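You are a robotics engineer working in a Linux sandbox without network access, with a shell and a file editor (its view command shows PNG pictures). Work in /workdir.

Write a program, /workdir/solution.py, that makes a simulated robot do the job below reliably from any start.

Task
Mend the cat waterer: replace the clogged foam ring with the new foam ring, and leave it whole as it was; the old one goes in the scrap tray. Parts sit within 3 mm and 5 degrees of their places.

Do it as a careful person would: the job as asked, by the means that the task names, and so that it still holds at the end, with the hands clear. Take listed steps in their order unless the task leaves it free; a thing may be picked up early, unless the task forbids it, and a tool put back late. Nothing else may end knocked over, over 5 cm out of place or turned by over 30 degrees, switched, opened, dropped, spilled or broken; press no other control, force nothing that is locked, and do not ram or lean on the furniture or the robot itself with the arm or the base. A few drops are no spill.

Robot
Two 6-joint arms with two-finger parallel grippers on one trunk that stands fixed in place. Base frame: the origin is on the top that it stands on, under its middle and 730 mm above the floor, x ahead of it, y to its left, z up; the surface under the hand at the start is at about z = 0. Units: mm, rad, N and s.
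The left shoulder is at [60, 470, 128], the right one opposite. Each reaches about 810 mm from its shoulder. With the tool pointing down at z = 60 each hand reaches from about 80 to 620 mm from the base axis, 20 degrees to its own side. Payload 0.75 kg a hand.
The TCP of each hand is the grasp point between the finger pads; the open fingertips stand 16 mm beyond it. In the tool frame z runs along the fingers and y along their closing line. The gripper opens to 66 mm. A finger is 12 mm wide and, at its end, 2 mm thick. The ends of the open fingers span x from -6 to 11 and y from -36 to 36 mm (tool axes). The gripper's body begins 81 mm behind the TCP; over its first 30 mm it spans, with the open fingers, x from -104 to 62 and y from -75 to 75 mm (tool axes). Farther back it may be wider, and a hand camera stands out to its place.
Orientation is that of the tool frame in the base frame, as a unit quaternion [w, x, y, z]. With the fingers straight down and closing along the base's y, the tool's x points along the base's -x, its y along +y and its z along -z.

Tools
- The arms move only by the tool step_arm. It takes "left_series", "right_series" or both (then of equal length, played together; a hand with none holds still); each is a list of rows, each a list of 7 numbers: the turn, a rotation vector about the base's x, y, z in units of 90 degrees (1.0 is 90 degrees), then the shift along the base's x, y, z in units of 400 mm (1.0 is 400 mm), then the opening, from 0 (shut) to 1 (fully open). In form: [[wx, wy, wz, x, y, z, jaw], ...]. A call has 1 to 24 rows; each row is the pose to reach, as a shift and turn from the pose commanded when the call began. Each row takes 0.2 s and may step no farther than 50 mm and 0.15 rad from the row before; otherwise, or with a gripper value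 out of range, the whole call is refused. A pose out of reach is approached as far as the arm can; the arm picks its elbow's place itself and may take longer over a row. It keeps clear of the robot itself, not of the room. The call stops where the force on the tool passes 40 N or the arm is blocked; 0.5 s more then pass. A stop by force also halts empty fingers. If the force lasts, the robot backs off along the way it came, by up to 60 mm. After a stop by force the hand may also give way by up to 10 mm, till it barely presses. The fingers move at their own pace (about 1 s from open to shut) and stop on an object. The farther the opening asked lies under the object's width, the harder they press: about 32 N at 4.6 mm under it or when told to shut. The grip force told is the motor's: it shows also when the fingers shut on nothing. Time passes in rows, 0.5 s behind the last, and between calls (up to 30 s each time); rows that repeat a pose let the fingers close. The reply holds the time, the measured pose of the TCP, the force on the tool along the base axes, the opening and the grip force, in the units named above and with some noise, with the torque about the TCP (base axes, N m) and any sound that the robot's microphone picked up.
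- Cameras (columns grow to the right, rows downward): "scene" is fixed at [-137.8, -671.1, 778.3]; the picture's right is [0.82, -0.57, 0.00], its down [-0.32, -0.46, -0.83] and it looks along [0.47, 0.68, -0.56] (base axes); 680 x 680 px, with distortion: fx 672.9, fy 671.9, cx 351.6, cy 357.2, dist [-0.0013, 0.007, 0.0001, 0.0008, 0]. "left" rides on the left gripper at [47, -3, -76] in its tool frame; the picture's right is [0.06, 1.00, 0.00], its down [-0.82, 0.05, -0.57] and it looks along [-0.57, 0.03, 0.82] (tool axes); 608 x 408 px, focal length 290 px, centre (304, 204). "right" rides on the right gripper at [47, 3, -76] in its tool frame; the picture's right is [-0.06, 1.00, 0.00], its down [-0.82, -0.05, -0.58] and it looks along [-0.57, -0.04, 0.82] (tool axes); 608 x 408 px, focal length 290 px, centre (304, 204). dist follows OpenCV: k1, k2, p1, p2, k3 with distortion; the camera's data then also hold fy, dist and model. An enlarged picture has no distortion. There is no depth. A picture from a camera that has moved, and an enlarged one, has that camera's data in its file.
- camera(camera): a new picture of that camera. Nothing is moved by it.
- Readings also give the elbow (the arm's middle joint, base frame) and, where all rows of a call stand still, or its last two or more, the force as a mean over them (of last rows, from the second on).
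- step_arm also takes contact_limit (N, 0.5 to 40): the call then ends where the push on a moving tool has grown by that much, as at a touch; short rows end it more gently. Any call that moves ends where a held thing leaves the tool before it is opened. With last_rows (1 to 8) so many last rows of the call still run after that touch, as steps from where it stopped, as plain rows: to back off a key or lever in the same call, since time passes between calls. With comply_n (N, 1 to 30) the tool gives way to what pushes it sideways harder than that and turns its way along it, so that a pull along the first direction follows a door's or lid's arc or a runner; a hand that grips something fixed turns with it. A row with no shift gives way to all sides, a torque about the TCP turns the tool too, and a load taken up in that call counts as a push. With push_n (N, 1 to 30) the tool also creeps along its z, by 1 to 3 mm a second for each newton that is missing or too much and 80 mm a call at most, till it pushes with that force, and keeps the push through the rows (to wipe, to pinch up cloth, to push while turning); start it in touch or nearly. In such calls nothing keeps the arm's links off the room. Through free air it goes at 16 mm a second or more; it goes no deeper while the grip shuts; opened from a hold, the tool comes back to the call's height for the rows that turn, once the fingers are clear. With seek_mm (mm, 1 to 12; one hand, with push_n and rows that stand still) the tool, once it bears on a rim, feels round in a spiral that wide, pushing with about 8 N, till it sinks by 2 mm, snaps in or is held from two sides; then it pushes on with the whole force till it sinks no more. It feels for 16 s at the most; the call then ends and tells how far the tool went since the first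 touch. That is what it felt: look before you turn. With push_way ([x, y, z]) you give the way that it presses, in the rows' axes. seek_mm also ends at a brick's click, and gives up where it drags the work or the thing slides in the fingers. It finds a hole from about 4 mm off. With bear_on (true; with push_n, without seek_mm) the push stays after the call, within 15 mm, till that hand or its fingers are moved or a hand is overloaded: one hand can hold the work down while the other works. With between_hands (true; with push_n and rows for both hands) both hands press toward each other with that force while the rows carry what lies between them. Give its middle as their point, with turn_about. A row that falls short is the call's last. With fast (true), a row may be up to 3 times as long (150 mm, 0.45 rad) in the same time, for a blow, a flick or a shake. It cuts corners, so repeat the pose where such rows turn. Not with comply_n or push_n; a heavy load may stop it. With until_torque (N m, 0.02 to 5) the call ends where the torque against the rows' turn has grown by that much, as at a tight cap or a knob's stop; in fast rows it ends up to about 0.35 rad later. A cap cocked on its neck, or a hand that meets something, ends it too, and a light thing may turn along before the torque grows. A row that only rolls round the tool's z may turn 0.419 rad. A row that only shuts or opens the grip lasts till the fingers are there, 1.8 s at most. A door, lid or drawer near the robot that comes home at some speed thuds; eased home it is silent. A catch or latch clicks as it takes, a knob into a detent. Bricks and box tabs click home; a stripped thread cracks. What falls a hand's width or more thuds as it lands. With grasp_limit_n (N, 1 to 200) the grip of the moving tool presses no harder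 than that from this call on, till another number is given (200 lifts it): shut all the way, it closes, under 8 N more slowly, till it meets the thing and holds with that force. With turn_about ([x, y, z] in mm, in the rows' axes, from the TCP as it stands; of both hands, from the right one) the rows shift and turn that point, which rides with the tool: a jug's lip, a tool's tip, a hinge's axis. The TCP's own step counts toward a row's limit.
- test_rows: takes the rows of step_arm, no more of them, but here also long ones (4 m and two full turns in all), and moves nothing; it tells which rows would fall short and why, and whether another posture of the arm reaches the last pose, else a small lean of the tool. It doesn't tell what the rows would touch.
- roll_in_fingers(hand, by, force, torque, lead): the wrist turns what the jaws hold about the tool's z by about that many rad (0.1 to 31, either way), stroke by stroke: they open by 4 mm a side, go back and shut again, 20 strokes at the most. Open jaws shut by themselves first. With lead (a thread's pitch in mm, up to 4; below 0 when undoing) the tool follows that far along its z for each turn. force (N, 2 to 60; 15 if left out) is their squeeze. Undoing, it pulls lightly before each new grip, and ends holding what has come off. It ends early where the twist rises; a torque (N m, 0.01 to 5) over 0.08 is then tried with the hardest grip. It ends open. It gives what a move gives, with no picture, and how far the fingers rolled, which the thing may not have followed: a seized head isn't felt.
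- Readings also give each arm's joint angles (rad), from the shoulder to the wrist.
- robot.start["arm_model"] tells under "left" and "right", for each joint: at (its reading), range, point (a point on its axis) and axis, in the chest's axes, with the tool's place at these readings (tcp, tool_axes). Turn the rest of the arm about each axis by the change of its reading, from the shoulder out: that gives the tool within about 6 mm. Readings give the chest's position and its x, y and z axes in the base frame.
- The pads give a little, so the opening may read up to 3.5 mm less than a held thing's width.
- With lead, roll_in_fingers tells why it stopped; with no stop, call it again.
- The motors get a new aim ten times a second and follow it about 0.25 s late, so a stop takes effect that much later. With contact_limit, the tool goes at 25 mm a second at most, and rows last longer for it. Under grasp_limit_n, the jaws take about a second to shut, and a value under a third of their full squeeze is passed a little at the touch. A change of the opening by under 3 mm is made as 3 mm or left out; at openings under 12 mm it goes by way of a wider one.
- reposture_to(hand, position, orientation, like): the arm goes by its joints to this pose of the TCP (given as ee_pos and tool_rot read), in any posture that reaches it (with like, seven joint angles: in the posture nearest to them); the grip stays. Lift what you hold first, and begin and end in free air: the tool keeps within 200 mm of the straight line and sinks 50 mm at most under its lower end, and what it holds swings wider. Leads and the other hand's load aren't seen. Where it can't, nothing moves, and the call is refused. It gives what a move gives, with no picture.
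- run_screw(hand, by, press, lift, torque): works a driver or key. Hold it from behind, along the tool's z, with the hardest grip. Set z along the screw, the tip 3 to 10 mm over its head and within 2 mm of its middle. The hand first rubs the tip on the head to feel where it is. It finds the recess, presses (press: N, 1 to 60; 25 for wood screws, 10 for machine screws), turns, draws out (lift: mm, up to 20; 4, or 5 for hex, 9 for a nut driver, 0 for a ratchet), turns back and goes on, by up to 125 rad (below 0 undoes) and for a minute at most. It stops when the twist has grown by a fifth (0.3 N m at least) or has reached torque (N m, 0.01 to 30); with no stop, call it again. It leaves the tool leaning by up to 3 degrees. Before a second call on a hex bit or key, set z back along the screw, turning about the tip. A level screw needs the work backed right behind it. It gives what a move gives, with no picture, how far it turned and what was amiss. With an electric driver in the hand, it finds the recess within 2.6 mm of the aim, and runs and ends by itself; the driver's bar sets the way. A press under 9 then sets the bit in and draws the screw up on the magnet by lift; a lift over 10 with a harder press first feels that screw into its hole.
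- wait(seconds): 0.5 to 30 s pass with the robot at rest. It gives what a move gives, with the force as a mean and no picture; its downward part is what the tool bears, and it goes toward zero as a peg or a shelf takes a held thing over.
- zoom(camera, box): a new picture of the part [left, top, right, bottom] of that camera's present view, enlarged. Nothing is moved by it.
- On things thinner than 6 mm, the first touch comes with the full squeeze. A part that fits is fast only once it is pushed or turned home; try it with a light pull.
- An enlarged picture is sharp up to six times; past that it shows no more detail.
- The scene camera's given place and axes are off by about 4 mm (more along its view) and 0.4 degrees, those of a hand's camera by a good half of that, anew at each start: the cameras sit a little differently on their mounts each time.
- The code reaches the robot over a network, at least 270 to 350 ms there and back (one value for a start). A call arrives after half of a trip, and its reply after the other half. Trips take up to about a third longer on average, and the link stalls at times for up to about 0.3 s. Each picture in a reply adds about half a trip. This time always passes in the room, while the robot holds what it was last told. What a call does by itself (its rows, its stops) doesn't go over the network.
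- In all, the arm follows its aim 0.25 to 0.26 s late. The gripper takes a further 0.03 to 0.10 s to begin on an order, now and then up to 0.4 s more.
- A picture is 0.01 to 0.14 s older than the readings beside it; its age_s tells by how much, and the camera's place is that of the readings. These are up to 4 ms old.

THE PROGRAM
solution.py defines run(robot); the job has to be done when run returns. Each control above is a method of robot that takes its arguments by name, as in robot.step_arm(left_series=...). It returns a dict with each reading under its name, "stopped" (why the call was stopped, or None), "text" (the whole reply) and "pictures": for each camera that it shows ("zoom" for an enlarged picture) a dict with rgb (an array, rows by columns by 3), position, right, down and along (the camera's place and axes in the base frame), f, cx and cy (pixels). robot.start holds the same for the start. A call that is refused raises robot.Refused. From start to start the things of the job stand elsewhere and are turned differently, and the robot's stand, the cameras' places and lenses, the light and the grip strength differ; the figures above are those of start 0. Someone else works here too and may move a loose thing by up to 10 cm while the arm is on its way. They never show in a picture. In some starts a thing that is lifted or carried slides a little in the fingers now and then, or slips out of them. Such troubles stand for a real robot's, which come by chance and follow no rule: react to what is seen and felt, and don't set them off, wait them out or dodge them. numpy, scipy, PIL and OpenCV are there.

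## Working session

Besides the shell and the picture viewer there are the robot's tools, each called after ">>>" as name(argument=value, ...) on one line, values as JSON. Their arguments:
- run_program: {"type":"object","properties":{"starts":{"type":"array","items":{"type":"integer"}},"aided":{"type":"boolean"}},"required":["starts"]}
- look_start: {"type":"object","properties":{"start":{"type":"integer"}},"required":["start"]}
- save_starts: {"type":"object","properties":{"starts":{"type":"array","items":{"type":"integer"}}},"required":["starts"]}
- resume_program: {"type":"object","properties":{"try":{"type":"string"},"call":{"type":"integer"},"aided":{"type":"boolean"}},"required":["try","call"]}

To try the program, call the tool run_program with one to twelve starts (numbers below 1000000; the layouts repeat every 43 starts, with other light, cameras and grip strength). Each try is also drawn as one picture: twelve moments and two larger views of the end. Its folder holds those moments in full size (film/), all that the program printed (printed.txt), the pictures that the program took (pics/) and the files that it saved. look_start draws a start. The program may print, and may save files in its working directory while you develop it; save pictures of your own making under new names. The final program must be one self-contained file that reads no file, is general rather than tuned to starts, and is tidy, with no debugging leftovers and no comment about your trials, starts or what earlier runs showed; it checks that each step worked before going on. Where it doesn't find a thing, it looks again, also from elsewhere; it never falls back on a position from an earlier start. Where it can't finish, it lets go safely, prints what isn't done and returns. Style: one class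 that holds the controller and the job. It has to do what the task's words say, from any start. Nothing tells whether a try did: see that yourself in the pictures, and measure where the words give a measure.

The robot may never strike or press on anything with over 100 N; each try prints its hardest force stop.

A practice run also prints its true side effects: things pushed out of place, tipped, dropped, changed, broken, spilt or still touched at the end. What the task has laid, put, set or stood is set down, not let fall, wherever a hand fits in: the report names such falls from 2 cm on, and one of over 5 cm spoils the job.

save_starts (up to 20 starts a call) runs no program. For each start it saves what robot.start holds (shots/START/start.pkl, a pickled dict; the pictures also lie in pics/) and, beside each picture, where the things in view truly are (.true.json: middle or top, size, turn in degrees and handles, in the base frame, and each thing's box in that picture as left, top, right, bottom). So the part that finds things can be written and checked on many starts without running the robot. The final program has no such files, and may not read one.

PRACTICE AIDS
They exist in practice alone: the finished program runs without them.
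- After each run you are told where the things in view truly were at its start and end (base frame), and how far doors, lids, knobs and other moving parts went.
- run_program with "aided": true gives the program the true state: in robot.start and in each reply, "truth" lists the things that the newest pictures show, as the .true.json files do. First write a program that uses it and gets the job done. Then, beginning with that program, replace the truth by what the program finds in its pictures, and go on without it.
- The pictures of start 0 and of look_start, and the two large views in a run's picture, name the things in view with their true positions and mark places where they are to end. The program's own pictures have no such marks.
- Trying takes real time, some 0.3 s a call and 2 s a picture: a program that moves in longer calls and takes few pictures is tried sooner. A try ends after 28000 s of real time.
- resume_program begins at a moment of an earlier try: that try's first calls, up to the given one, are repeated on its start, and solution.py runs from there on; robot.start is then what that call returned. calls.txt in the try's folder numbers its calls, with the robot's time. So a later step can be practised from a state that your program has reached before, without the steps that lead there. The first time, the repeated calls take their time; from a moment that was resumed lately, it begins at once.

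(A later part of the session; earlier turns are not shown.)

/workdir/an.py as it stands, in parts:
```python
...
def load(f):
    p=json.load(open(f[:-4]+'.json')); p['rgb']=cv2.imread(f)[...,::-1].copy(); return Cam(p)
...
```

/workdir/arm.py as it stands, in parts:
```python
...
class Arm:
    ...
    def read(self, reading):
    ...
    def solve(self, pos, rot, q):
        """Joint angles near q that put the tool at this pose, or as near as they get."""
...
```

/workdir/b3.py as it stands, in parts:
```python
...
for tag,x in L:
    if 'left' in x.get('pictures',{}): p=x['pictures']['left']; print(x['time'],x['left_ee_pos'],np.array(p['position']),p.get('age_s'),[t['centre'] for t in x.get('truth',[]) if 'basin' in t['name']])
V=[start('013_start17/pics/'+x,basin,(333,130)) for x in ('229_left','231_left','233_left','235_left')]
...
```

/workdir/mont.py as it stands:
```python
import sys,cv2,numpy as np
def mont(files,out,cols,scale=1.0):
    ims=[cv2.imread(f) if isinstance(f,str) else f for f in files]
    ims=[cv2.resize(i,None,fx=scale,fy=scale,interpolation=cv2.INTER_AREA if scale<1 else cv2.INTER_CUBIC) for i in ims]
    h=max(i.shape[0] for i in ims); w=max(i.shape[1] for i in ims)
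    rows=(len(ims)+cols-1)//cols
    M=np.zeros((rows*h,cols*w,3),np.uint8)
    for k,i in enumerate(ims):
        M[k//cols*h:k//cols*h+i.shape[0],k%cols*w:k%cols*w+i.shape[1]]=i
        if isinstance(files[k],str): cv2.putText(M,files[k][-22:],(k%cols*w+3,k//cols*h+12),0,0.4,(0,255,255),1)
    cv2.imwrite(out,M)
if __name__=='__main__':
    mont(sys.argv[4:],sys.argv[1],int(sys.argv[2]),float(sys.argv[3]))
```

```bash
cd /workdir && mkdir -p src && cat > src/a_base.py <<'E'
from types import SimpleNamespace

import cv2
import numpy as np
from numpy.linalg import inv, norm
from scipy.spatial.transform import Rotation

DEG = np.pi / 180


# ---------------------------------------------------------------- poses (4 x 4 matrices)

def frame(pos=(0, 0, 0), turn=(0, 0, 0)):
    """The pose with this position and this rotation vector."""
    pose = np.eye(4)
    pose[:3, :3], pose[:3, 3] = cv2.Rodrigues(np.array(turn, float))[0], pos
    return pose


def frame_of_axes(pos, axes):
    """The pose with this position and these x, y and z axes."""
    return frame(pos, Rotation.from_matrix(np.transpose(axes)).as_rotvec())


def between(a, b):
    """The shift and turn, in base axes, that lead from pose a to pose b."""
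    return np.r_[b[:3, 3] - a[:3, 3], Rotation.from_matrix(b[:3, :3] @ a[:3, :3].T).as_rotvec()]


def moved(pose, shift, turn=(0, 0, 0)):
    """A pose after a shift and a turn about its own origin, both in base axes."""
    out = frame(turn=turn) @ pose
    out[:3, 3] = pose[:3, 3] + shift
    return out


def at_height(pose, z):
    return moved(pose, (0, 0, z - pose[2, 3]))


def placed(pose, points):
    return points @ pose[:3, :3].T + pose[:3, 3]


def tilt(pose):
    return np.arccos(np.clip(pose[2, 2], -1, 1))


def heading(pose):
    return np.arctan2(pose[1, 0] - pose[0, 1], pose[0, 0] + pose[1, 1])


def hand_pose(pos, yaw=0.0, lean=0.0):
    """A tool pose with the fingers down, or leaning toward the direction yaw."""
    return frame(pos, (0, 0, yaw)) @ frame(turn=(0, np.pi - lean, 0))


def grid(*axes):
    return np.stack(np.meshgrid(*axes, indexing="ij"), -1).reshape(-1, len(axes))


def span(reach, step):
    count = int(np.ceil(reach / step))
    return np.linspace(-reach, reach, 2 * count + 1)


E
cat > src/c_vision.py <<'E'
# ---------------------------------------------------------------- pictures

def make_view(picture, change=np.eye(4), shift=np.zeros(3)):
    """A picture with its camera's pose, corrected by a change in base axes and a shift on its mount."""
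    rgb = np.ascontiguousarray(picture["rgb"], np.uint8)
    pose = frame_of_axes(picture["position"], [picture["right"], picture["down"], picture["along"]])
    return SimpleNamespace(rgb=rgb, pose=change @ pose @ frame(shift), f=float(picture["f"]), maps={},
                           centre=np.array([picture["cx"], picture["cy"]]) - 0.5,
                           free=np.ones(rgb.shape[:2], np.float32))


def project(view, points):
    local = (points - view.pose[:3, 3]) @ view.pose[:3, :3]
    return local[..., :2] / np.maximum(local[..., 2:], 1.0) * view.f + view.centre


def sample(image, pixels):
    """The values of an image at these pixels; zero outside it."""
    flat = np.clip(pixels, -9, 9999).reshape(-1, 2).astype(np.float32)
    values = cv2.remap(image, np.resize(flat, (len(flat) // 1000 + 1, 1000, 2)), None, cv2.INTER_LINEAR)
    return values.reshape(-1, *image.shape[2:])[:len(flat)].reshape(pixels.shape[:-1] + image.shape[2:])


def slopes(view, blur):
    """The structure tensor of the picture's colours, relative to the brightness around."""
    if blur not in view.maps:
        smooth = cv2.GaussianBlur(view.rgb.astype(np.float32), (0, 0), blur)
        dx, dy = (cv2.Sobel(smooth, -1, i, 1 - i, scale=blur / 8) for i in (1, 0))
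        gain = view.free / (cv2.GaussianBlur(smooth.mean(2), (0, 0), 8) + 30) ** 2
        view.maps[blur] = np.dstack([(dx * dx).mean(2), (dx * dy).mean(2), (dy * dy).mean(2)]) * gain[..., None]
    return view.maps[blur]


def contrast(view, pixels, normals, blur):
    """How strongly the colour changes across these normals."""
    tensor, nx, ny = sample(slopes(view, blur), pixels), normals[..., 0], normals[..., 1]
    across = tensor[..., 0] * nx * nx + 2 * tensor[..., 1] * nx * ny + tensor[..., 2] * ny * ny
    along = tensor[..., 0] + tensor[..., 2] - across
    return np.sqrt(np.maximum(across - 2 * along, 0))


def colour_mask(view, name):
    if name not in view.maps:
        hue, width, least = COLOURS[name]
        hsv = cv2.cvtColor(cv2.GaussianBlur(view.rgb, (0, 0), 0.8).astype(np.float32) / 255, cv2.COLOR_RGB2HSV)
        near = np.abs((hsv[..., 0] - hue + 180) % 360 - 180) < width
        view.maps[name] = (near & (hsv[..., 1] > least) & (hsv[..., 2] > 0.08)) * view.free
    return view.maps[name]


def hidden(solids, points, eye):
    """Which points these solid rings hide from the eye."""
    ray, out = eye - points, np.zeros(len(points), bool)
    rise = np.where(np.abs(ray[:, 2]) < 1e-6, 1e-6, ray[:, 2])
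    nearest = -(points[:, :2] * ray[:, :2]).sum(1) / ((ray[:, :2] ** 2).sum(1) + 1e-9)
    for r0, r1, z0, z1 in solids:
        ends = np.sort((np.array([[z0 + 0.6], [z1 - 0.6]]) - points[:, 2]) / rise, axis=0).clip(0, 1)
        a, b, c = (norm(points[:, :2] + ray[:, :2] * s[:, None], axis=1) for s in (*ends, nearest.clip(*ends)))
        out |= (ends[1] > ends[0]) & (c < r1 - 0.3) & (np.maximum(a, b) > r0 + 0.3)
    return out


def outline(view, shape, pose, edges, others=()):
    """Of these edges and the shape's walls, the points that nothing hides, and their normals in the picture."""
    eye = placed(inv(pose), view.pose[:3, 3])
    for r, z0, z1 in shape.walls if edges is not shape.pattern else ():
        side = np.arccos(min(1, r / (norm(eye[:2]) + 1e-6)))
        for a in np.arctan2(eye[1], eye[0]) + np.array([side, -side] if side > 0.5 else []):
            x, y = r * np.cos(a), r * np.sin(a)
            edges = np.vstack([edges, line((x, y, z0), (x, y, z1), int(z1 - z0) // 3)])
    edges = edges[~hidden(shape.solids, edges[:, :3], eye)]
    for solids, place in others:
        local = inv(place)
        edges = edges[~hidden(solids, placed(local @ pose, edges[:, :3]), placed(local, view.pose[:3, 3]))]
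    points = edges[:, :3]
    way = project(view, placed(pose, points + 0.1 * edges[:, 3:])) - project(view, placed(pose, points))
    return points, way[:, ::-1] * [-1, 1] / (norm(way, axis=1, keepdims=True) + 1e-9)


def search(view, shape, pose, shifts, others=(), blur=1.6):
    """The shift of a pose at which the shape's plain edges and colours fit best, and how well."""
    points, normals = outline(view, shape, pose, shape.edges, others)
    score = np.ones(len(shifts))
    for name, spots in shape.tints:
        pixels = project(view, placed(pose, spots) + shifts[:, None])
        share = sample(colour_mask(view, name), pixels).sum(1) / (sample(view.free, pixels).sum(1) + 1)
        score *= np.minimum(1, 2 * share)
    keep, thin = score > 0.3, slice(None, None, len(points) // 200 + 1)
    if not keep.any() or len(points) < 8:
        return 0.0, pose
    pixels = project(view, placed(pose, points[thin]) + shifts[keep, None])
    strength, seen = contrast(view, pixels, normals[thin], blur), sample(view.free, pixels).sum(1)
    score = score[keep] * (strength / (strength + 0.03)).sum(1) / (seen + 0.25 * pixels.shape[1])
    return score.max(), moved(pose, shifts[keep][score.argmax()])


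def align_pattern(view, shape, pose, others):
    """The pose turned about its axis, by the least angle, till its slots, spokes or petals fit."""
    def score(turned):
        points, normals = outline(view, shape, turned, shape.pattern, others)
        pixels = project(view, placed(turned, points))
        strength = contrast(view, pixels, normals, 1.6)
        return (strength / (strength + 0.05)).sum() / (sample(view.free, pixels).sum() + 5)
    return max((pose @ frame(turn=(0, 0, a)) for a in span(np.pi / shape.fold, 1.2 * DEG)), key=score)


def match(view, shape, pose, reach, others):
    """For each edge point in sight, how far off along its normal the picture shows an edge, and how clearly."""
    points, normals = outline(view, shape, pose, np.vstack([shape.edges, shape.pattern]), others)
    pixels = project(view, placed(pose, points))
    seen = sample(view.free, pixels) > 0.99
    points, normals, pixels, steps = points[seen], normals[seen], pixels[seen], span(reach + 0.5, 0.5)
    strength = contrast(view, pixels[:, None] + normals[:, None] * steps[:, None], normals[:, None], 0.8)
    before, here, after = strength[:, :-2], strength[:, 1:-1], strength[:, 2:]
    clear = ((here >= before) & (here > after) & (here > 0.006)) * here / (here + 0.02)
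    best = np.arange(len(points)), (clear * np.exp(-(steps[1:-1] / reach) ** 2)).argmax(1)
    bend = np.minimum(before[best] - 2 * here[best] + after[best], -1e-9)
    off = steps[1:-1][best[1]] + np.clip(0.25 * (before[best] - after[best]) / bend, -0.5, 0.5)
    return points, normals, off, clear[best]


def refine(view, shape, pose, spread, others=(), reaches=(5, 3, 2, 1.5)):
    """Fits a pose to the picture's edges; spread tells how far (mm, rad) it may be off.
    Gives the pose and the share of the outline that the picture bears out."""
    middle = frame((0, 0, shape.edges[:, 2].mean()))
    pose = first = pose @ middle
    spread, quality = np.array(spread, float), 0.0
    for reach in reaches:
        points, normals, off, clear = match(view, shape, pose @ inv(middle), reach, others)
        if len(points) < 20:
            return pose @ inv(middle), 0.0
        points = points - middle[:3, 3]

        def across(candidate):
            return (project(view, placed(candidate, points)) * normals).sum(1)
        target = across(pose) + off
        nudges = np.diag([0.1, 0.1, 0.1, 1e-3, 1e-3, 1e-3])
        slope = np.array([(across(moved(pose, n[:3], n[3:])) - across(pose)) / n.sum() for n in nudges]).T
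        for _ in range(5):
            miss = target - across(pose)
            weight = clear ** 2 / (1 + (4 * miss / reach) ** 2) * min(1, 150 / len(points))
            step = np.linalg.solve(slope.T * weight @ slope + np.diag(spread ** -2),
                                   slope.T * weight @ miss + between(pose, first) / spread ** 2)
            pose = moved(pose, step[:3], step[3:])
        quality = (np.minimum(1, 2 * clear) * np.exp(-(miss / 0.8) ** 2)).sum() / (len(points) + 10)
    return pose @ inv(middle), quality


E
cat > ba2.py <<'E'
exec(open('src/a_base.py').read()); exec(open('src/c_vision.py').read())
import json,pickle,glob
from mont import mont
from scipy.optimize import least_squares
np.set_printoptions(precision=2,suppress=True,linewidth=200)
def line(a,b,n):
    a,b=np.array(a,float),np.array(b,float); f=(np.arange(n)+.5)/n; return np.c_[a+f[:,None]*(b-a),np.tile((b-a)/norm(b-a),(n,1))]
def circ(r,z,n):
    a=np.arange(n)*2*np.pi/n; return np.c_[r*np.cos(a),r*np.sin(a),0*a+z,-np.sin(a),np.cos(a),0*a]
def circles(c): return np.vstack([circ(r,z,90 if r>40 else 50) for r,z in c])
def around(n,e): return np.vstack([np.c_[placed(T,e[:,:3]),placed(T,e[:,3:])] for T in [frame(turn=(0,0,2*np.pi*i/n)) for i in range(n)]])
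def strips(n,r0,r1,z0,z1,w0,w1): return around(n,np.vstack([line((r0,s*w0/2,z0),(r1,s*w1/2,z1),3) for s in (-1,1)]))
def petals(rc,a,b,z):
    t=np.linspace(-1.7,1.7,11); return around(8,np.c_[rc+a*np.cos(t),b*np.sin(t),0*t+z,-a*np.sin(t)/8,b*np.cos(t)/8,0*t])
def S(edges,pattern=np.zeros((0,6)),solids=(),walls=(),fold=0): return SimpleNamespace(edges=edges,pattern=pattern,solids=solids,walls=walls,tints=(),fold=fold)
def loadv(f):
    p=json.load(open('runs/'+f+'.json')); p['rgb']=cv2.imread('runs/'+f+'.png')[...,::-1].copy(); v=make_view(p); v.name=f
    g=cv2.GaussianBlur(v.rgb.max(2),(0,0),1.5); d=cv2.morphologyEx((g<50).astype(np.uint8),cv2.MORPH_OPEN,np.ones((9,9)))
    n,l=cv2.connectedComponents(d); ids=set(l[-1,:])|set(l[200:,0])|set(l[200:,-1]); m=np.isin(l,[i for i in ids if i])
    v.free=1-cv2.dilate(m.astype(np.float32),np.ones((7,7))); return v
def start(f,sh,C,z0=0,E=(-2.2,2.8,0),reach=14):
    v=loadv(f); piv=placed(v.pose,np.array([0,0,89.])); T=frame(piv,np.radians(E))@frame(np.array([*C,z0-2.])-piv)
    s,T=search(v,sh,T,grid(span(reach,1),span(reach,1),span(4,2)))
    if sh.fold: T=align_pattern(v,sh,T,())
    T,q=refine(v,sh,T,[9,9,3,.02,.02,.1]); return [v,T,q]
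def draw(v,sh,T,k=2,others=()):
    im=cv2.resize(v.rgb[...,::-1],None,fx=k,fy=k,interpolation=cv2.INTER_CUBIC)
    for p in project(v,placed(T,outline(v,sh,T,np.vstack([sh.edges,sh.pattern]),others)[0])): cv2.circle(im,tuple(int(x) for x in ((p+.5)*k-.5)*16),14,(0,0,255),-1,cv2.LINE_AA,4)
    return im
def ba(V,make,p,fixed,rounds=(3,2.5,2,1.5),tiltw=0):
    p=np.array(p,float); free=np.ones(len(p),bool); free[list(fixed)]=False; nf=free.sum(); p0=p.copy(); T0=[e[1].copy() for e in V]
    for rng in rounds:
        sh=make(p); sh.walls=(); A=np.vstack([sh.edges,sh.pattern])[:,:3]; M=[]
        for v,T,_ in V:
            P,n,off,w=match(v,sh,T,rng*(v.f/290)**.5,()); idx=np.array([np.abs(A-x).sum(1).argmin() for x in P]); M.append((idx,n,(project(v,placed(T,P))*n).sum(1)+off,w))
        def f(x):
            q=p.copy(); q[free]+=x[:nf]; s=make(q); A=np.vstack([s.edges,s.pattern])[:,:3]; out=[]
            for k,((v,T,_),(idx,n,t,w)) in enumerate(zip(V,M)):
                y=x[nf+6*k:nf+6*k+6]; T=moved(T,y[:3],y[3:]/100); out+=[w*((project(v,placed(T,A[idx]))*n).sum(1)-t)*(290/v.f)**.5,y[5:]*.1,between(T,T0[k])[3:5]*tiltw]
            return np.concatenate(out+[(q-p0)*.1])
        o=least_squares(f,np.zeros(nf+6*len(V)),loss='cauchy',f_scale=rng/5,max_nfev=10); p[free]+=o.x[:nf]
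        for k,e in enumerate(V): y=o.x[nf+6*k:nf+6*k+6]; e[1]=moved(e[1],y[:3],y[3:]/100)
    print('  p',p.round(1).tolist()); sh=make(p)
    for e in V:
        v,T,_=e; piv=placed(v.pose,np.array([0,0,89.])); q=refine(v,sh,T,[9,9,3,.02,.02,.1],reaches=(1.5,))[1]
        print('   ',v.name[-12:],np.degrees(between(np.eye(4),T)[3:]),piv-placed(inv(T),piv),'q %.2f'%q)
    return sh
E
cat > b4.py <<'E'
exec(open('ba2.py').read())
P8='008_start17/pics/'; P5='005_start17/pics/'; ims=[]
def go(name,make,p,fixed,files,show,**kw):
    sh=make(np.array(p,float)); V=[start(*f[:1],sh,*f[1:]) for f in files]; print(name); sh=ba(V,make,p,fixed,**kw); ims.extend(draw(V[i][0],sh,V[i][1],1) for i in show)
C=(358,151)
go('steel',lambda p:S(circles(p[:12].reshape(-1,2)),strips(24,62,74,p[12],p[12],p[13],p[13]),[(21.5,26,83,108.5),(82,86,73,86)],fold=24),[86,86.3,81.7,86.7,78.1,81.9,28.5,82.5,25.2,108.2,21.5,108.5,82,2.2],(0,11),
   [(P8+x,C) for x in ('069_left','070_zoom','074_left','078_left')]+[(P8+x,(458,325),-64,(-2.9,1.1,0)) for x in ('095_left','097_left')],())
go('carbon',lambda p:S(circles(p[:10].reshape(-1,2)),strips(6,34,58,p[10],p[10],p[11],p[12]),[(16.3,20.3,69,91)],fold=6),[67.8,69.5,61.3,68.5,29.3,70,20.3,90.7,16.3,91,69,8,10],(0,9),
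   [(P8+x,C) for x in ('100_left','101_zoom','105_left','109_left')]+[(P8+x,(233,271),-54,(-1.6,2.8,0)) for x in ('124_left','126_left')],(1,))
go('tray',lambda p:S(circles(p[:10].reshape(-1,2)),strips(18,30,64,p[10],p[10],p[11],p[11]),[(9,14.5,63,95),(72,76.5,59,71)],fold=18),[76.5,71.3,72,71,72,63,14.5,95.3,9,95,63,2],(0,9),
   [(P8+x,C) for x in ('128_left','129_zoom','134_left','137_left')]+[(P8+x,(91,201),-59,(-.8,3,0),20) for x in ('151_left','154_left')],(1,))
go('riser+basin',lambda p:S(circles(p.reshape(-1,2)),solids=[(0,7,51,130),(0,26,48,51),(80,85,9,77),(70.5,85,9,58)]),[84.7,76.7,79.15,77.5,77.65,58.2,69.7,57.9,69.5,20.8,63.6,14.8,26,51,7,129.5,4.6,131],(0,1),
   [(P8+x,C) for x in ('156_left','157_zoom')]+[('011_start17/pics/'+x,C) for x in ('165_left','169_left')],(1,))
go('flower',lambda p:S(np.vstack([circles(p[:12].reshape(-1,2)),circ(p[12],p[13],30)]),petals(*p[14:]),[(21.5,26,83,108.5),(82,86,73,86),(0,22,136,138)],fold=8),[86,86.3,81.7,86.7,78.1,81.9,28.5,82.5,25.2,108.2,21.5,108.5,9.3,141,16,10.5,6.5,137.5],range(12),
   [(P5+x,C) for x in ('007_left','010_left','011_zoom','014_left','015_zoom')]+[('010_start17/pics/'+x,C) for x in ('061_left','075_left','089_left')],(2,4))
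mont(ims,'m.png',3,0.85)
E
time python3 b4.py
```

```text
steel
  p [86.0, 86.4, 81.7, 86.7, 78.1, 81.9, 28.5, 82.5, 25.2, 108.2, 21.5, 108.5, 82.3, 2.3]
    ics/069_left [-2.21  2.63  3.46] [357.34 148.62  -1.03] q 0.84
    ics/070_zoom [-2.28  2.6   3.46] [357.26 148.78  -1.04] q 0.85
    ics/074_left [-2.38  2.49  4.05] [358.1  149.34  -1.87] q 0.81
    ics/078_left [-2.33  2.4   4.31] [358.19 148.77  -2.14] q 0.80
    ics/095_left [-2.86  1.15  3.56] [458.87 323.03 -67.16] q 0.81
    ics/097_left [-2.97  1.31  2.97] [458.44 321.96 -65.69] q 0.84
carbon
  p [67.8, 70.4, 60.7, 70.5, 29.5, 70.4, 20.4, 90.1, 16.5, 91.0, 70.4, 6.1, 10.5]
    ics/100_left [ -3.01   1.92 -29.28] [351.08 167.52   0.12] q 0.69
    ics/101_zoom [-1.85  3.08 20.48] [353.66 138.99   0.09] q 0.67
    ics/105_left [ -2.94   1.68 -28.42] [358.37 146.01  -1.81] q 0.62
    ics/109_left [ -2.69   1.91 -15.61] [359.2  146.9   -2.29] q 0.55
    ics/124_left [-1.77  2.47 19.39] [229.04 269.63 -56.05] q 0.69
    ics/126_left [ -2.71   2.1  -27.16] [228.41 283.03 -54.31] q 0.68
tray
  p [76.5, 71.2, 71.9, 71.0, 71.9, 63.3, 14.5, 95.1, 8.8, 95.0, 63.3, 2.3]
    ics/128_left [-2.61  2.29 -6.58] [357.39 155.99  -4.42] q 0.67
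    ics/129_zoom [-2.47  2.51 -6.55] [357.84 155.59  -3.92] q 0.72
    ics/134_left [-2.57  2.2  -5.84] [359.1  149.41  -4.18] q 0.69
    ics/137_left [-2.46  2.18 -5.62] [359.67 149.43  -4.1 ] q 0.53
    ics/151_left [-0.99  2.93 -5.5 ] [ 89.75 199.21 -62.25] q 0.85
    ics/154_left [-0.58  3.22 -6.34] [ 86.95 206.19 -62.26] q 0.85
riser+basin
  p [84.7, 76.7, 79.3, 77.2, 78.0, 57.4, 70.0, 57.5, 70.0, 19.5, 64.0, 13.6, 26.1, 48.7, 6.8, 129.7, 4.8, 129.8]
    ics/156_left [-2.39  2.74  0.35] [358.85 151.07  -2.15] q 0.66
    ics/157_zoom [-2.36  2.7   0.35] [358.73 151.    -2.21] q 0.71
    ics/165_left [-2.51  2.54  0.59] [359.18 149.89  -2.46] q 0.69
    ics/169_left [-2.5   2.34  0.97] [359.09 149.83  -2.39] q 0.64
flower
  p [86.0, 86.3, 81.7, 86.7, 78.1, 81.9, 28.5, 82.5, 25.2, 108.2, 21.5, 108.5, 9.8, 141.3, 18.0, 8.6, 7.1, 138.3]
    ics/007_left [-2.2   2.71  1.74] [358.77 149.57  -0.85] q 0.80
    ics/010_left [-2.45  2.47  1.87] [359.98 149.21  -1.29] q 0.73
    ics/011_zoom [-2.48  2.54  1.79] [360.19 149.27  -1.37] q 0.74
    ics/014_left [-2.45  2.49  1.71] [360.09 149.08  -1.17] q 0.66
    ics/015_zoom [-2.44  2.48  1.74] [360.39 149.12  -1.79] q 0.45
    ics/061_left [-2.46  2.47  1.85] [359.95 148.78  -1.47] q 0.75
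    ics/075_left [-2.45  2.5   1.85] [360.01 148.91  -1.5 ] q 0.72
    ics/089_left [-2.43  2.51  1.84] [360.05 149.08  -1.56] q 0.74
real	0m11.394s
user	0m18.045s
sys	0m0.400s
```

View /workdir/m.png

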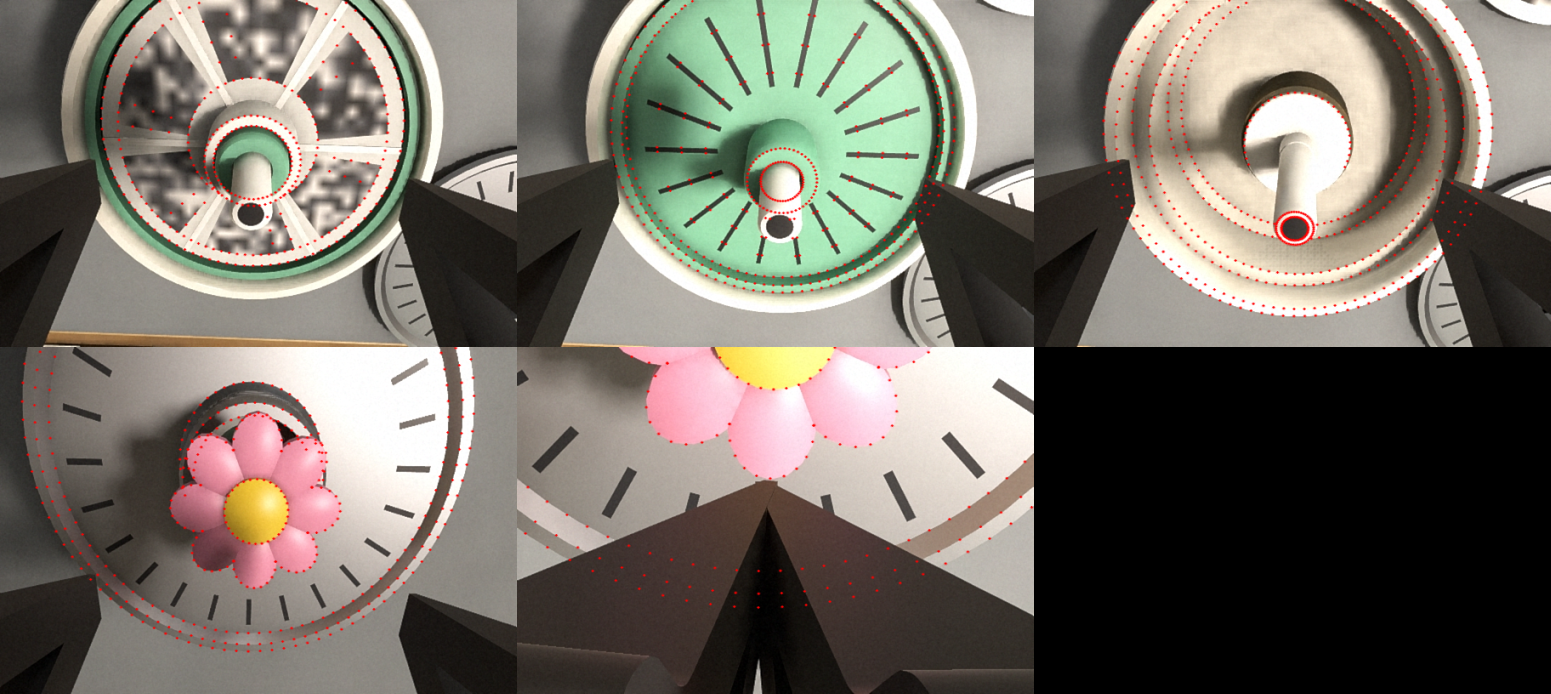

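```bash
cd /workdir && cat > src/b_parts.py <<'E'
# ---------------------------------------------------------------- the parts
# Heights count from the basin's foot with the waterer whole, so a part in its place has the basin's pose.
# Edges are rows of a point and a direction; solids are rings (r0, r1, z0, z1); walls are (r, z0, z1).

COLOURS = {"pink": (335, 28, 0.10), "yellow": (50, 18, 0.35), "green": (145, 35, 0.16),  # hue, width, least saturation
           "blue": (212, 22, 0.40), "red": (357, 16, 0.45)}


def line(a, b, count):
    way = np.subtract(b, a)
    return np.c_[a + np.outer((np.arange(count) + 0.5) / count, way), np.tile(way / norm(way), (count, 1))]


def repeated(count, edges):
    turns = [frame(turn=(0, 0, 2 * np.pi * i / count)) for i in range(count)]
    return np.vstack([np.c_[placed(t, edges[:, :3]), placed(t, edges[:, 3:])] for t in turns])


def circles(*rings):
    return np.vstack([repeated(int(np.clip(2 * r, 30, 110)), np.array([[r, 0, z, 0, 1, 0.0]])) for r, z in rings])


def bars(count, r0, r1, z, inner, outer):
    return repeated(count, np.vstack([line((r0, s * inner, z), (r1, s * outer, z), 3) for s in (-0.5, 0.5)]))


def petals():
    a = np.linspace(-1.7, 1.7, 11)
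    return repeated(8, np.c_[18 + 8.6 * np.cos(a), 7.1 * np.sin(a), 0 * a + 129.3, -1.2 * np.sin(a), np.cos(a), 0 * a])


def tint(name, r, z):
    return name, circles((r, z))[::3, :3]


def make_part(name, edges, solids, **more):
    """Besides its shape, a part has the height of its foot and top, the room that it takes with the hand
    round it, and the height, width, turn and force of the grip on it."""
    plain = dict(pattern=np.zeros((0, 6)), fold=0, walls=[], tints=[], room=50, twist=0, squeeze=200, pose=None)
    return SimpleNamespace(name=name, edges=edges, solids=solids, **{**plain, **more})


def make_ring(name, tints):
    return make_part(name, circles((27.8, 38), (19.7, 38), (28, 6.5)), [(20, 28, 6, 38)], walls=[(28, 6, 38)],
                     tints=tints, foot=6, top=38, grip=36, width=55, squeeze=5)


def make_parts():
    basin = make_part(
        "basin", circles((84.7, 67.7), (79.3, 68.3), (77.9, 48.6), (70, 48.6), (70, 11), (64, 5), (84.5, 2)),
        [(79.5, 85, 0, 68), (70, 85, 0, 49), (0, 70, 0, 5), (0, 19, 5, 39)],
        walls=[(85, 4, 62)], foot=0, top=70, room=88)
    riser = make_part(
        "riser tube", circles((26, 40.5), (6.8, 120.8), (4.8, 121)), [(0, 26, 39, 41), (0, 7, 41, 121)],
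        walls=[(7, 48, 118)], foot=39, top=122, grip=108, width=14.5)
    tray = make_part(
        "filter tray", circles((75.3, 62.3), (70.8, 62.1), (70.8, 54.5), (14.3, 86), (8.7, 86)),
        [(9, 14.3, 54, 86), (71, 75.3, 50, 62), (9, 75, 50, 54.5)], pattern=bars(18, 30, 63, 54.5, 2.3, 2.3),
        fold=18, tints=[tint("green", 73, 62)], foot=50, top=86, room=77, grip=82, width=30)
    carbon = make_part(
        "carbon filter", circles((67.8, 61), (60.7, 61), (29.5, 61), (20.4, 81.1), (16.5, 82)),
        [(16.5, 20.4, 61, 82), (16.5, 67.8, 54, 61)], pattern=bars(6, 33, 59, 61, 8, 14),
        fold=6, foot=54, top=82, room=68, grip=83, width=40.7)
    lid = make_part(
        "steel top", circles((86, 77.4), (81.7, 77.7), (78.1, 72.9), (28.5, 73.5), (25.2, 99.2), (21.5, 99.5)),
        [(21.5, 26, 74, 99.5), (81.7, 86, 64, 77.4), (21.5, 86, 70, 73)], pattern=bars(24, 62, 74, 73.3, 2.3, 2.3),
        fold=24, foot=64, top=100, room=87, grip=96, width=53.5)
    flower = make_part(
        "flower spout", circles((9.8, 132.3)), [(0, 21, 126, 129)], pattern=petals(), fold=8,
        tints=[tint("pink", 18, 130), tint("yellow", 5, 134)], foot=108, top=136, grip=132, width=48,
        twist=22.5 * DEG, squeeze=20)
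    old, new = make_ring("clogged foam ring", []), make_ring("new foam ring", [tint("blue", 24, 38)])
    return basin, old, new, riser, tray, carbon, lid, flower


def joined(parts):
    """These parts in their places as one shape, with the pattern and the colours of the top one."""
    return make_part("waterer", np.vstack([part.edges for part in parts]), sum((part.solids for part in parts), []),
                     walls=sum((part.walls for part in parts), []), tints=parts[-1].tints,
                     pattern=parts[-1].pattern, fold=parts[-1].fold)


def finger(side, gap, length):
    """Corners of a finger's end and of its cross-section some way back, in the tool frame."""
    return np.array([[PAD + x * (4.6 + 0.19 * back), side * (gap / 2 + out * (4.2 + 0.44 * back)), 16 - back]
                     for back in (0, length) for x, out in ((-1, 0), (1, 0), (1, 1), (-1, 1))])


def fingertips(gap):
    ends = [finger(side, gap, 20) for side in (-1, 1)]
    return make_part("fingertips", np.vstack([line(c[a], c[b], 8) for c in ends
                                              for a, b in ((0, 1), (0, 4), (2, 6))]), [])


E
cat >> src/c_vision.py <<'E'
def locate(view, shape, guess, reach, spread, others=()):
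    """The pose of a shape within reach of a guess, and the share of its outline that the picture bears out."""
    step = 2.2 * norm(placed(guess, shape.edges[:, :3]).mean(0) - view.pose[:3, 3]) / view.f
    count = int(np.ceil(reach / 45))
    tiles = (np.arange(count) * 2 + 1 - count) * reach / count
    shifts = grid(span(reach / count, step), span(reach / count, step), span(spread[2], 2 * step))
    finds = [search(view, shape, moved(guess, tile), shifts, others) for tile in grid(tiles, tiles, [0])]
    best = guess, 0.0
    for score, pose in sorted(finds, key=lambda find: -find[0])[:3]:
        if score > 0:
            pose = align_pattern(view, shape, pose, others) if shape.fold else pose
            best = max(best, refine(view, shape, pose, spread, others), key=lambda fit: fit[1])
    return best


def locate_scrap_tray(view):
    """The pose of the red tray's rim, or None."""
    xs, ys = np.arange(-100, 800, 2.0), np.arange(-500, 900, 2.0)
    red = sample(colour_mask(view, "red"), project(view, grid(xs, ys, [30]))).reshape(len(xs), -1) > 0.5
    red = cv2.morphologyEx(red.astype(np.uint8), cv2.MORPH_CLOSE, np.ones((5, 5)))
    best, pose = 0.7, None
    for blob in cv2.findContours(red, cv2.RETR_EXTERNAL, cv2.CHAIN_APPROX_SIMPLE)[0]:
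        (j, i), size, _ = cv2.minAreaRect(blob)
        short, long = 2 * min(size), 2 * max(size)
        fill = 4 * cv2.contourArea(blob) / (short * long + 1)
        if 85 < short < 145 and 105 < long < 165 and fill > best:
            best, pose = fill, frame((xs[0] + 2 * i, ys[0] + 2 * j, 30))
    return pose


E
cat > src/d_arm.py <<'E'
# ---------------------------------------------------------------- the arms' model

JOINTS = [0, 1, 3, 4, 5, 6]
PLAY = np.array([4.0, 19.0, 9.5, 5.5, 5.5, 5.0]) * 1e-3     # half the dead band that friction gives each joint, rad
STILL = np.array([0.6, 1.2, 1.2, 1.5, 1.2, 2.5]) * 1e-3     # smaller joint moves are left out
STIFFNESS = np.array([180, 180, 300, 75, 75, 30]) * 1e3     # N mm / rad


def make_arm(name, start):
    """An arm's geometry and state. Its true joint angles are q + skew; to rest at q it is aimed at q + sag,
    give or take the play."""
    model, chest = start["arm_model"][name], np.array(start["chest position"])
    axes = np.array(model["axis"])[JOINTS]
    return SimpleNamespace(
        name=name, zero=np.array(model["at"])[JOINTS], limits=np.array(model["range"])[JOINTS],
        axes=axes / norm(axes, axis=1, keepdims=True), points=np.array(model["point"])[JOINTS] + chest,
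        tool=frame_of_axes(model["tcp"] + chest, model["tool_axes"]), skew=np.zeros(6), mount=None,
        play=PLAY.copy(), sag=np.zeros(6), way=np.zeros(6), jaw=1.0, holds=None)


def forward(arm, q):
    """The tool's pose and the Jacobian at the joint angles q."""
    chain, axes, points = np.eye(4), [], []
    for axis, point, angle in zip(arm.axes, arm.points, q - arm.zero):
        axes.append(chain[:3, :3] @ axis)
        points.append(placed(chain, point))
        chain = frame(points[-1], axes[-1] * angle) @ frame(-points[-1]) @ chain
    pose = chain @ arm.tool
    return pose, np.c_[np.cross(axes, pose[:3, 3] - points), axes].T


def solve(arm, pose, q):
    """Joint angles near q that put the tool at this pose, or as near as they get."""
    weight = np.array([1, 1, 1, 200, 200, 200.0])
    for _ in range(30):
        now, jacobian = forward(arm, q)
        miss, jacobian = weight * between(now, pose), weight[:, None] * jacobian
        if np.abs(miss).max() < 0.01:
            break
        step = np.linalg.solve(jacobian.T @ jacobian + 25 * np.eye(6), jacobian.T @ miss)
        q = q + step / max(1, np.abs(step).max() / 0.3)
    return q


def plan(arm, poses):
    """Joint aims that lead the tool through these poses in spite of the friction, and each joint's last way."""
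    q, held, lag, way, aims = arm.q, arm.q, arm.aim - arm.q - arm.sag, np.zeros(6), []
    for pose in poses:
        q = solve(arm, pose, q + arm.skew) - arm.skew
        moves = np.abs(q - held) > STILL
        way = np.where(moves, np.sign(q - held), way)
        held = np.where(moves | (way * (q - held) > 0), q, held)
        lag = np.where(way != 0, way * arm.play, np.clip(lag, -0.5 * arm.play, 0.5 * arm.play))
        aims.append(held + arm.sag + lag)
    return aims, way


def learn(arm, before, ways):
    """Updates the middle and the width of each dead band after a move through free air."""
    lag, travel = arm.aim - arm.q, arm.q - before
    short = np.abs(travel).max() < 0.12
    for j, way in enumerate(ways):
        slid = way != 0 and (abs(travel[j]) > 0.0015 or not short)
        beyond = way * (lag[j] - arm.sag[j]) - arm.play[j]
        if slid or (way != 0 and beyond > 0):
            if short and way * arm.way[j] < 0:
                arm.play[j] = np.clip(arm.play[j] + 0.3 * beyond, 0.4 * PLAY[j], 3 * PLAY[j])
            arm.sag[j] = lag[j] - way * arm.play[j]
        if slid or not short:
            arm.way[j] = way


def fit_skew(arm, sights, place, doubt):
    """The joints' offsets and the waterer's pose that agree best with these sights of it, each one a pair of
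    joint angles and its pose in the tool frame. It stands upright, within doubt (mm) of this place."""
    def misses(x):
        out = [x[:6] / 0.04, x[6:] / doubt]
        for q, seen in sights:
            pose = forward(arm, q + x[:6])[0] @ seen
            noise = (norm(seen[:3, 3]) / 200) ** 2
            miss = np.r_[(placed(pose, [0, 0, 70.0]) - [0, 0, 70] - place - x[6:]) / 0.8, pose[:2, 2] / 0.002] / noise
            out.append(miss / (1 + miss @ miss / 50) ** 0.25)
        return np.concatenate(out)
    x = least_squares(misses, np.r_[arm.skew, 0, 0, 0], x_scale=[0.01] * 6 + [3] * 3).x
    return x[:6], place + x[6:]


E
python3 - <<'E'
s=open('/workdir/src/a_base.py').read()
s=s.replace("from scipy.spatial.transform","from scipy.optimize import least_squares\nfrom scipy.spatial.transform").replace("DEG = np.pi / 180\n","DEG = np.pi / 180\nPAD = 3.0   # the middle of the finger pads lies this far along the tool's x from the TCP\n")
open('/workdir/src/a_base.py','w').write(s)
E
cat > lib.py <<'E'
for _f in ('a_base','b_parts','c_vision','d_arm'): exec(open(f'/workdir/src/{_f}.py').read())
import json,pickle,glob,time
from mont import mont
np.set_printoptions(precision=2,suppress=True,linewidth=200)
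def draw(v,sh,T,k=2,others=(),im=None,col=(0,0,255)):
    if im is None: im=cv2.resize(v.rgb[...,::-1],None,fx=k,fy=k,interpolation=cv2.INTER_CUBIC)
    for p in project(v,placed(T,outline(v,sh,T,np.vstack([sh.edges,sh.pattern]),others)[0])):
        if abs(p).max()<3000: cv2.circle(im,tuple(int(x) for x in ((p+.5)*k-.5)*16),14,col,-1,cv2.LINE_AA,4)
    return im
def truth_of(s):
    t=json.load(open(f'/workdir/shots/{s}/pics/000_scene.true.json')); t=t if isinstance(t,list) else t['things']; return {x['name']:x for x in t}
E
cat > t_scene.py <<'E'
exec(open('lib.py').read())
P=make_parts(); basin,old,new,riser,tray,carbon,lid,flower=P; W=joined([basin,old,riser,tray,carbon,lid,flower])
for s in range(45):
    st=pickle.load(open(f'shots/{s}/start.pkl','rb')); v=make_view(st['pictures']['scene']); T=truth_of(s); t0=time.time()
    W.tints=flower.tints[:1]
    p,q=locate(v,W,frame((300,50,9)),350,[9,9,2,.02,.02,.2]); p2,q2=locate(v,new,frame((300,50,3)),350,[9,9,2,.02,.02,.2]); p3=locate_scrap_tray(v)
    e=lambda p,n:(p[:2,3]-T[n]['centre'][:2]).round(0) if n in T and p is not None else ('nt' if p is not None else None)
    print(s,'W',e(p,'waterer basin'),'%.2f'%q,'ring',e(p2,'new foam ring'),'%.2f'%q2,'tray',e(p3,'scrap tray'),'%.1fs'%(time.time()-t0),end=' | ' if s%2==0 else '\n')
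E
python3 t_scene.py
```

```text
0 W [2. 0.] 0.36 ring [4. 1.] 0.77 tray [  0. -11.] 0.9s | 1 W [-0. -1.] 0.48 ring [ 1. -0.] 0.76 tray [-3. -4.] 0.7s
2 W [-16.  -5.] 0.64 ring [-16.  -4.] 0.78 tray [-16.  -9.] 0.9s | 3 W [ 6. -0.] 0.43 ring [8. 1.] 0.79 tray None 0.9s
4 W [0. 7.] 0.51 ring [-1.  7.] 0.75 tray [-1.  6.] 0.8s | 5 W [-6.  8.] 0.53 ring [-5.  9.] 0.74 tray [-9.  5.] 0.8s
6 W [-10.   1.] 0.54 ring [-9.  1.] 0.76 tray [-13.  -7.] 1.0s | 7 W [-9. 13.] 0.51 ring [-10.  13.] 0.78 tray [-11.  11.] 0.8s
8 W [ 6. -3.] 0.58 ring [ 5. -3.] 0.81 tray [ 7. -7.] 0.7s | 9 W [5. 0.] 0.51 ring [6. 2.] 0.74 tray [ 4. -4.] 0.8s
10 W [ 1. -4.] 0.62 ring [ 1. -3.] 0.78 tray [ 0. -8.] 0.9s | 11 W [-2.  0.] 0.57 ring [-0.  2.] 0.75 tray None 0.7s
12 W [-17. -11.] 0.62 ring [-16.  -8.] 0.72 tray [-18. -19.] 0.8s | 13 W [ -0. -12.] 0.39 ring [ 3. -5.] 0.74 tray None 0.8s
14 W [-3. -4.] 0.62 ring [-2. -2.] 0.75 tray [ 0. -9.] 0.8s | 15 W [8. 7.] 0.52 ring [8. 7.] 0.76 tray None 0.9s
16 W [-15.   7.] 0.52 ring [-15.   9.] 0.75 tray [-17.   3.] 0.7s | 17 W [-1. -1.] 0.49 ring [-2. -2.] 0.80 tray [ -3. -11.] 0.9s
18 W [ -7. -11.] 0.44 ring [-4. -6.] 0.72 tray [ -7. -23.] 0.9s | 19 W [-3. -0.] 0.48 ring [-1.  0.] 0.80 tray None 0.8s
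20 W [ 1. -1.] 0.41 ring [-1. -2.] 0.81 tray [ 0. -4.] 1.0s | 21 W [ 0. -8.] 0.36 ring [-1. -3.] 0.77 tray [ 2. -8.] 0.9s
22 W [-6.  8.] 0.53 ring [-4.  9.] 0.73 tray [-7.  6.] 0.8s | 23 W [-6.  7.] 0.47 ring [-8.  7.] 0.77 tray [-2.  6.] 0.8s
24 W [5. 5.] 0.61 ring [6. 6.] 0.75 tray None 0.8s | 25 W [ 1. -1.] 0.48 ring [ 1. -1.] 0.78 tray [-4. -6.] 0.8s
26 W [-2. -3.] 0.51 ring [-3. -3.] 0.84 tray [-1. -3.] 0.9s | 27 W [  2. -14.] 0.57 ring [  3. -14.] 0.80 tray None 0.9s
28 W [ -4. -10.] 0.57 ring [ -5. -10.] 0.78 tray [ -3. -13.] 0.8s | 29 W [-3.  2.] 0.51 ring [-4.  2.] 0.72 tray [-4. -3.] 0.8s
30 W [-12. -17.] 0.53 ring [-12. -17.] 0.71 tray [-16. -24.] 0.8s | 31 W [ 0. -2.] 0.53 ring [ 1. -1.] 0.79 tray [-1. -8.] 0.7s
32 W [1. 1.] 0.57 ring [2. 2.] 0.77 tray [ 1. -2.] 0.7s | 33 W [ 5. -4.] 0.58 ring [ 7. -0.] 0.78 tray [  6. -13.] 1.0s
34 W [  3. -11.] 0.63 ring [  5. -10.] 0.76 tray [  2. -18.] 0.7s | 35 W [-8. -6.] 0.54 ring [-6. -5.] 0.79 tray [-10. -12.] 0.7s
36 W [-0. -5.] 0.54 ring [-2. -4.] 0.73 tray [  0. -13.] 0.8s | 37 W [-4. -1.] 0.45 ring [-4. -1.] 0.84 tray None 0.7s
38 W [3. 3.] 0.57 ring [4. 5.] 0.79 tray [ 2. -4.] 0.9s | 39 W [  6. -15.] 0.29 ring [10. -7.] 0.80 tray None 0.7s
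40 W [6. 5.] 0.65 ring [7. 5.] 0.68 tray None 0.9s | 41 W [2. 0.] 0.66 ring [2. 3.] 0.72 tray None 0.9s
42 W [ 0. -3.] 0.51 ring [-2. -3.] 0.73 tray [-2. -6.] 0.8s | 43 W [ 3. -6.] 0.56 ring [ 3. -7.] 0.80 tray [  1. -10.] 0.8s
44 W [-2. -3.] 0.52 ring [-1. -2.] 0.75 tray [  2. -12.] 0.8s | 
```

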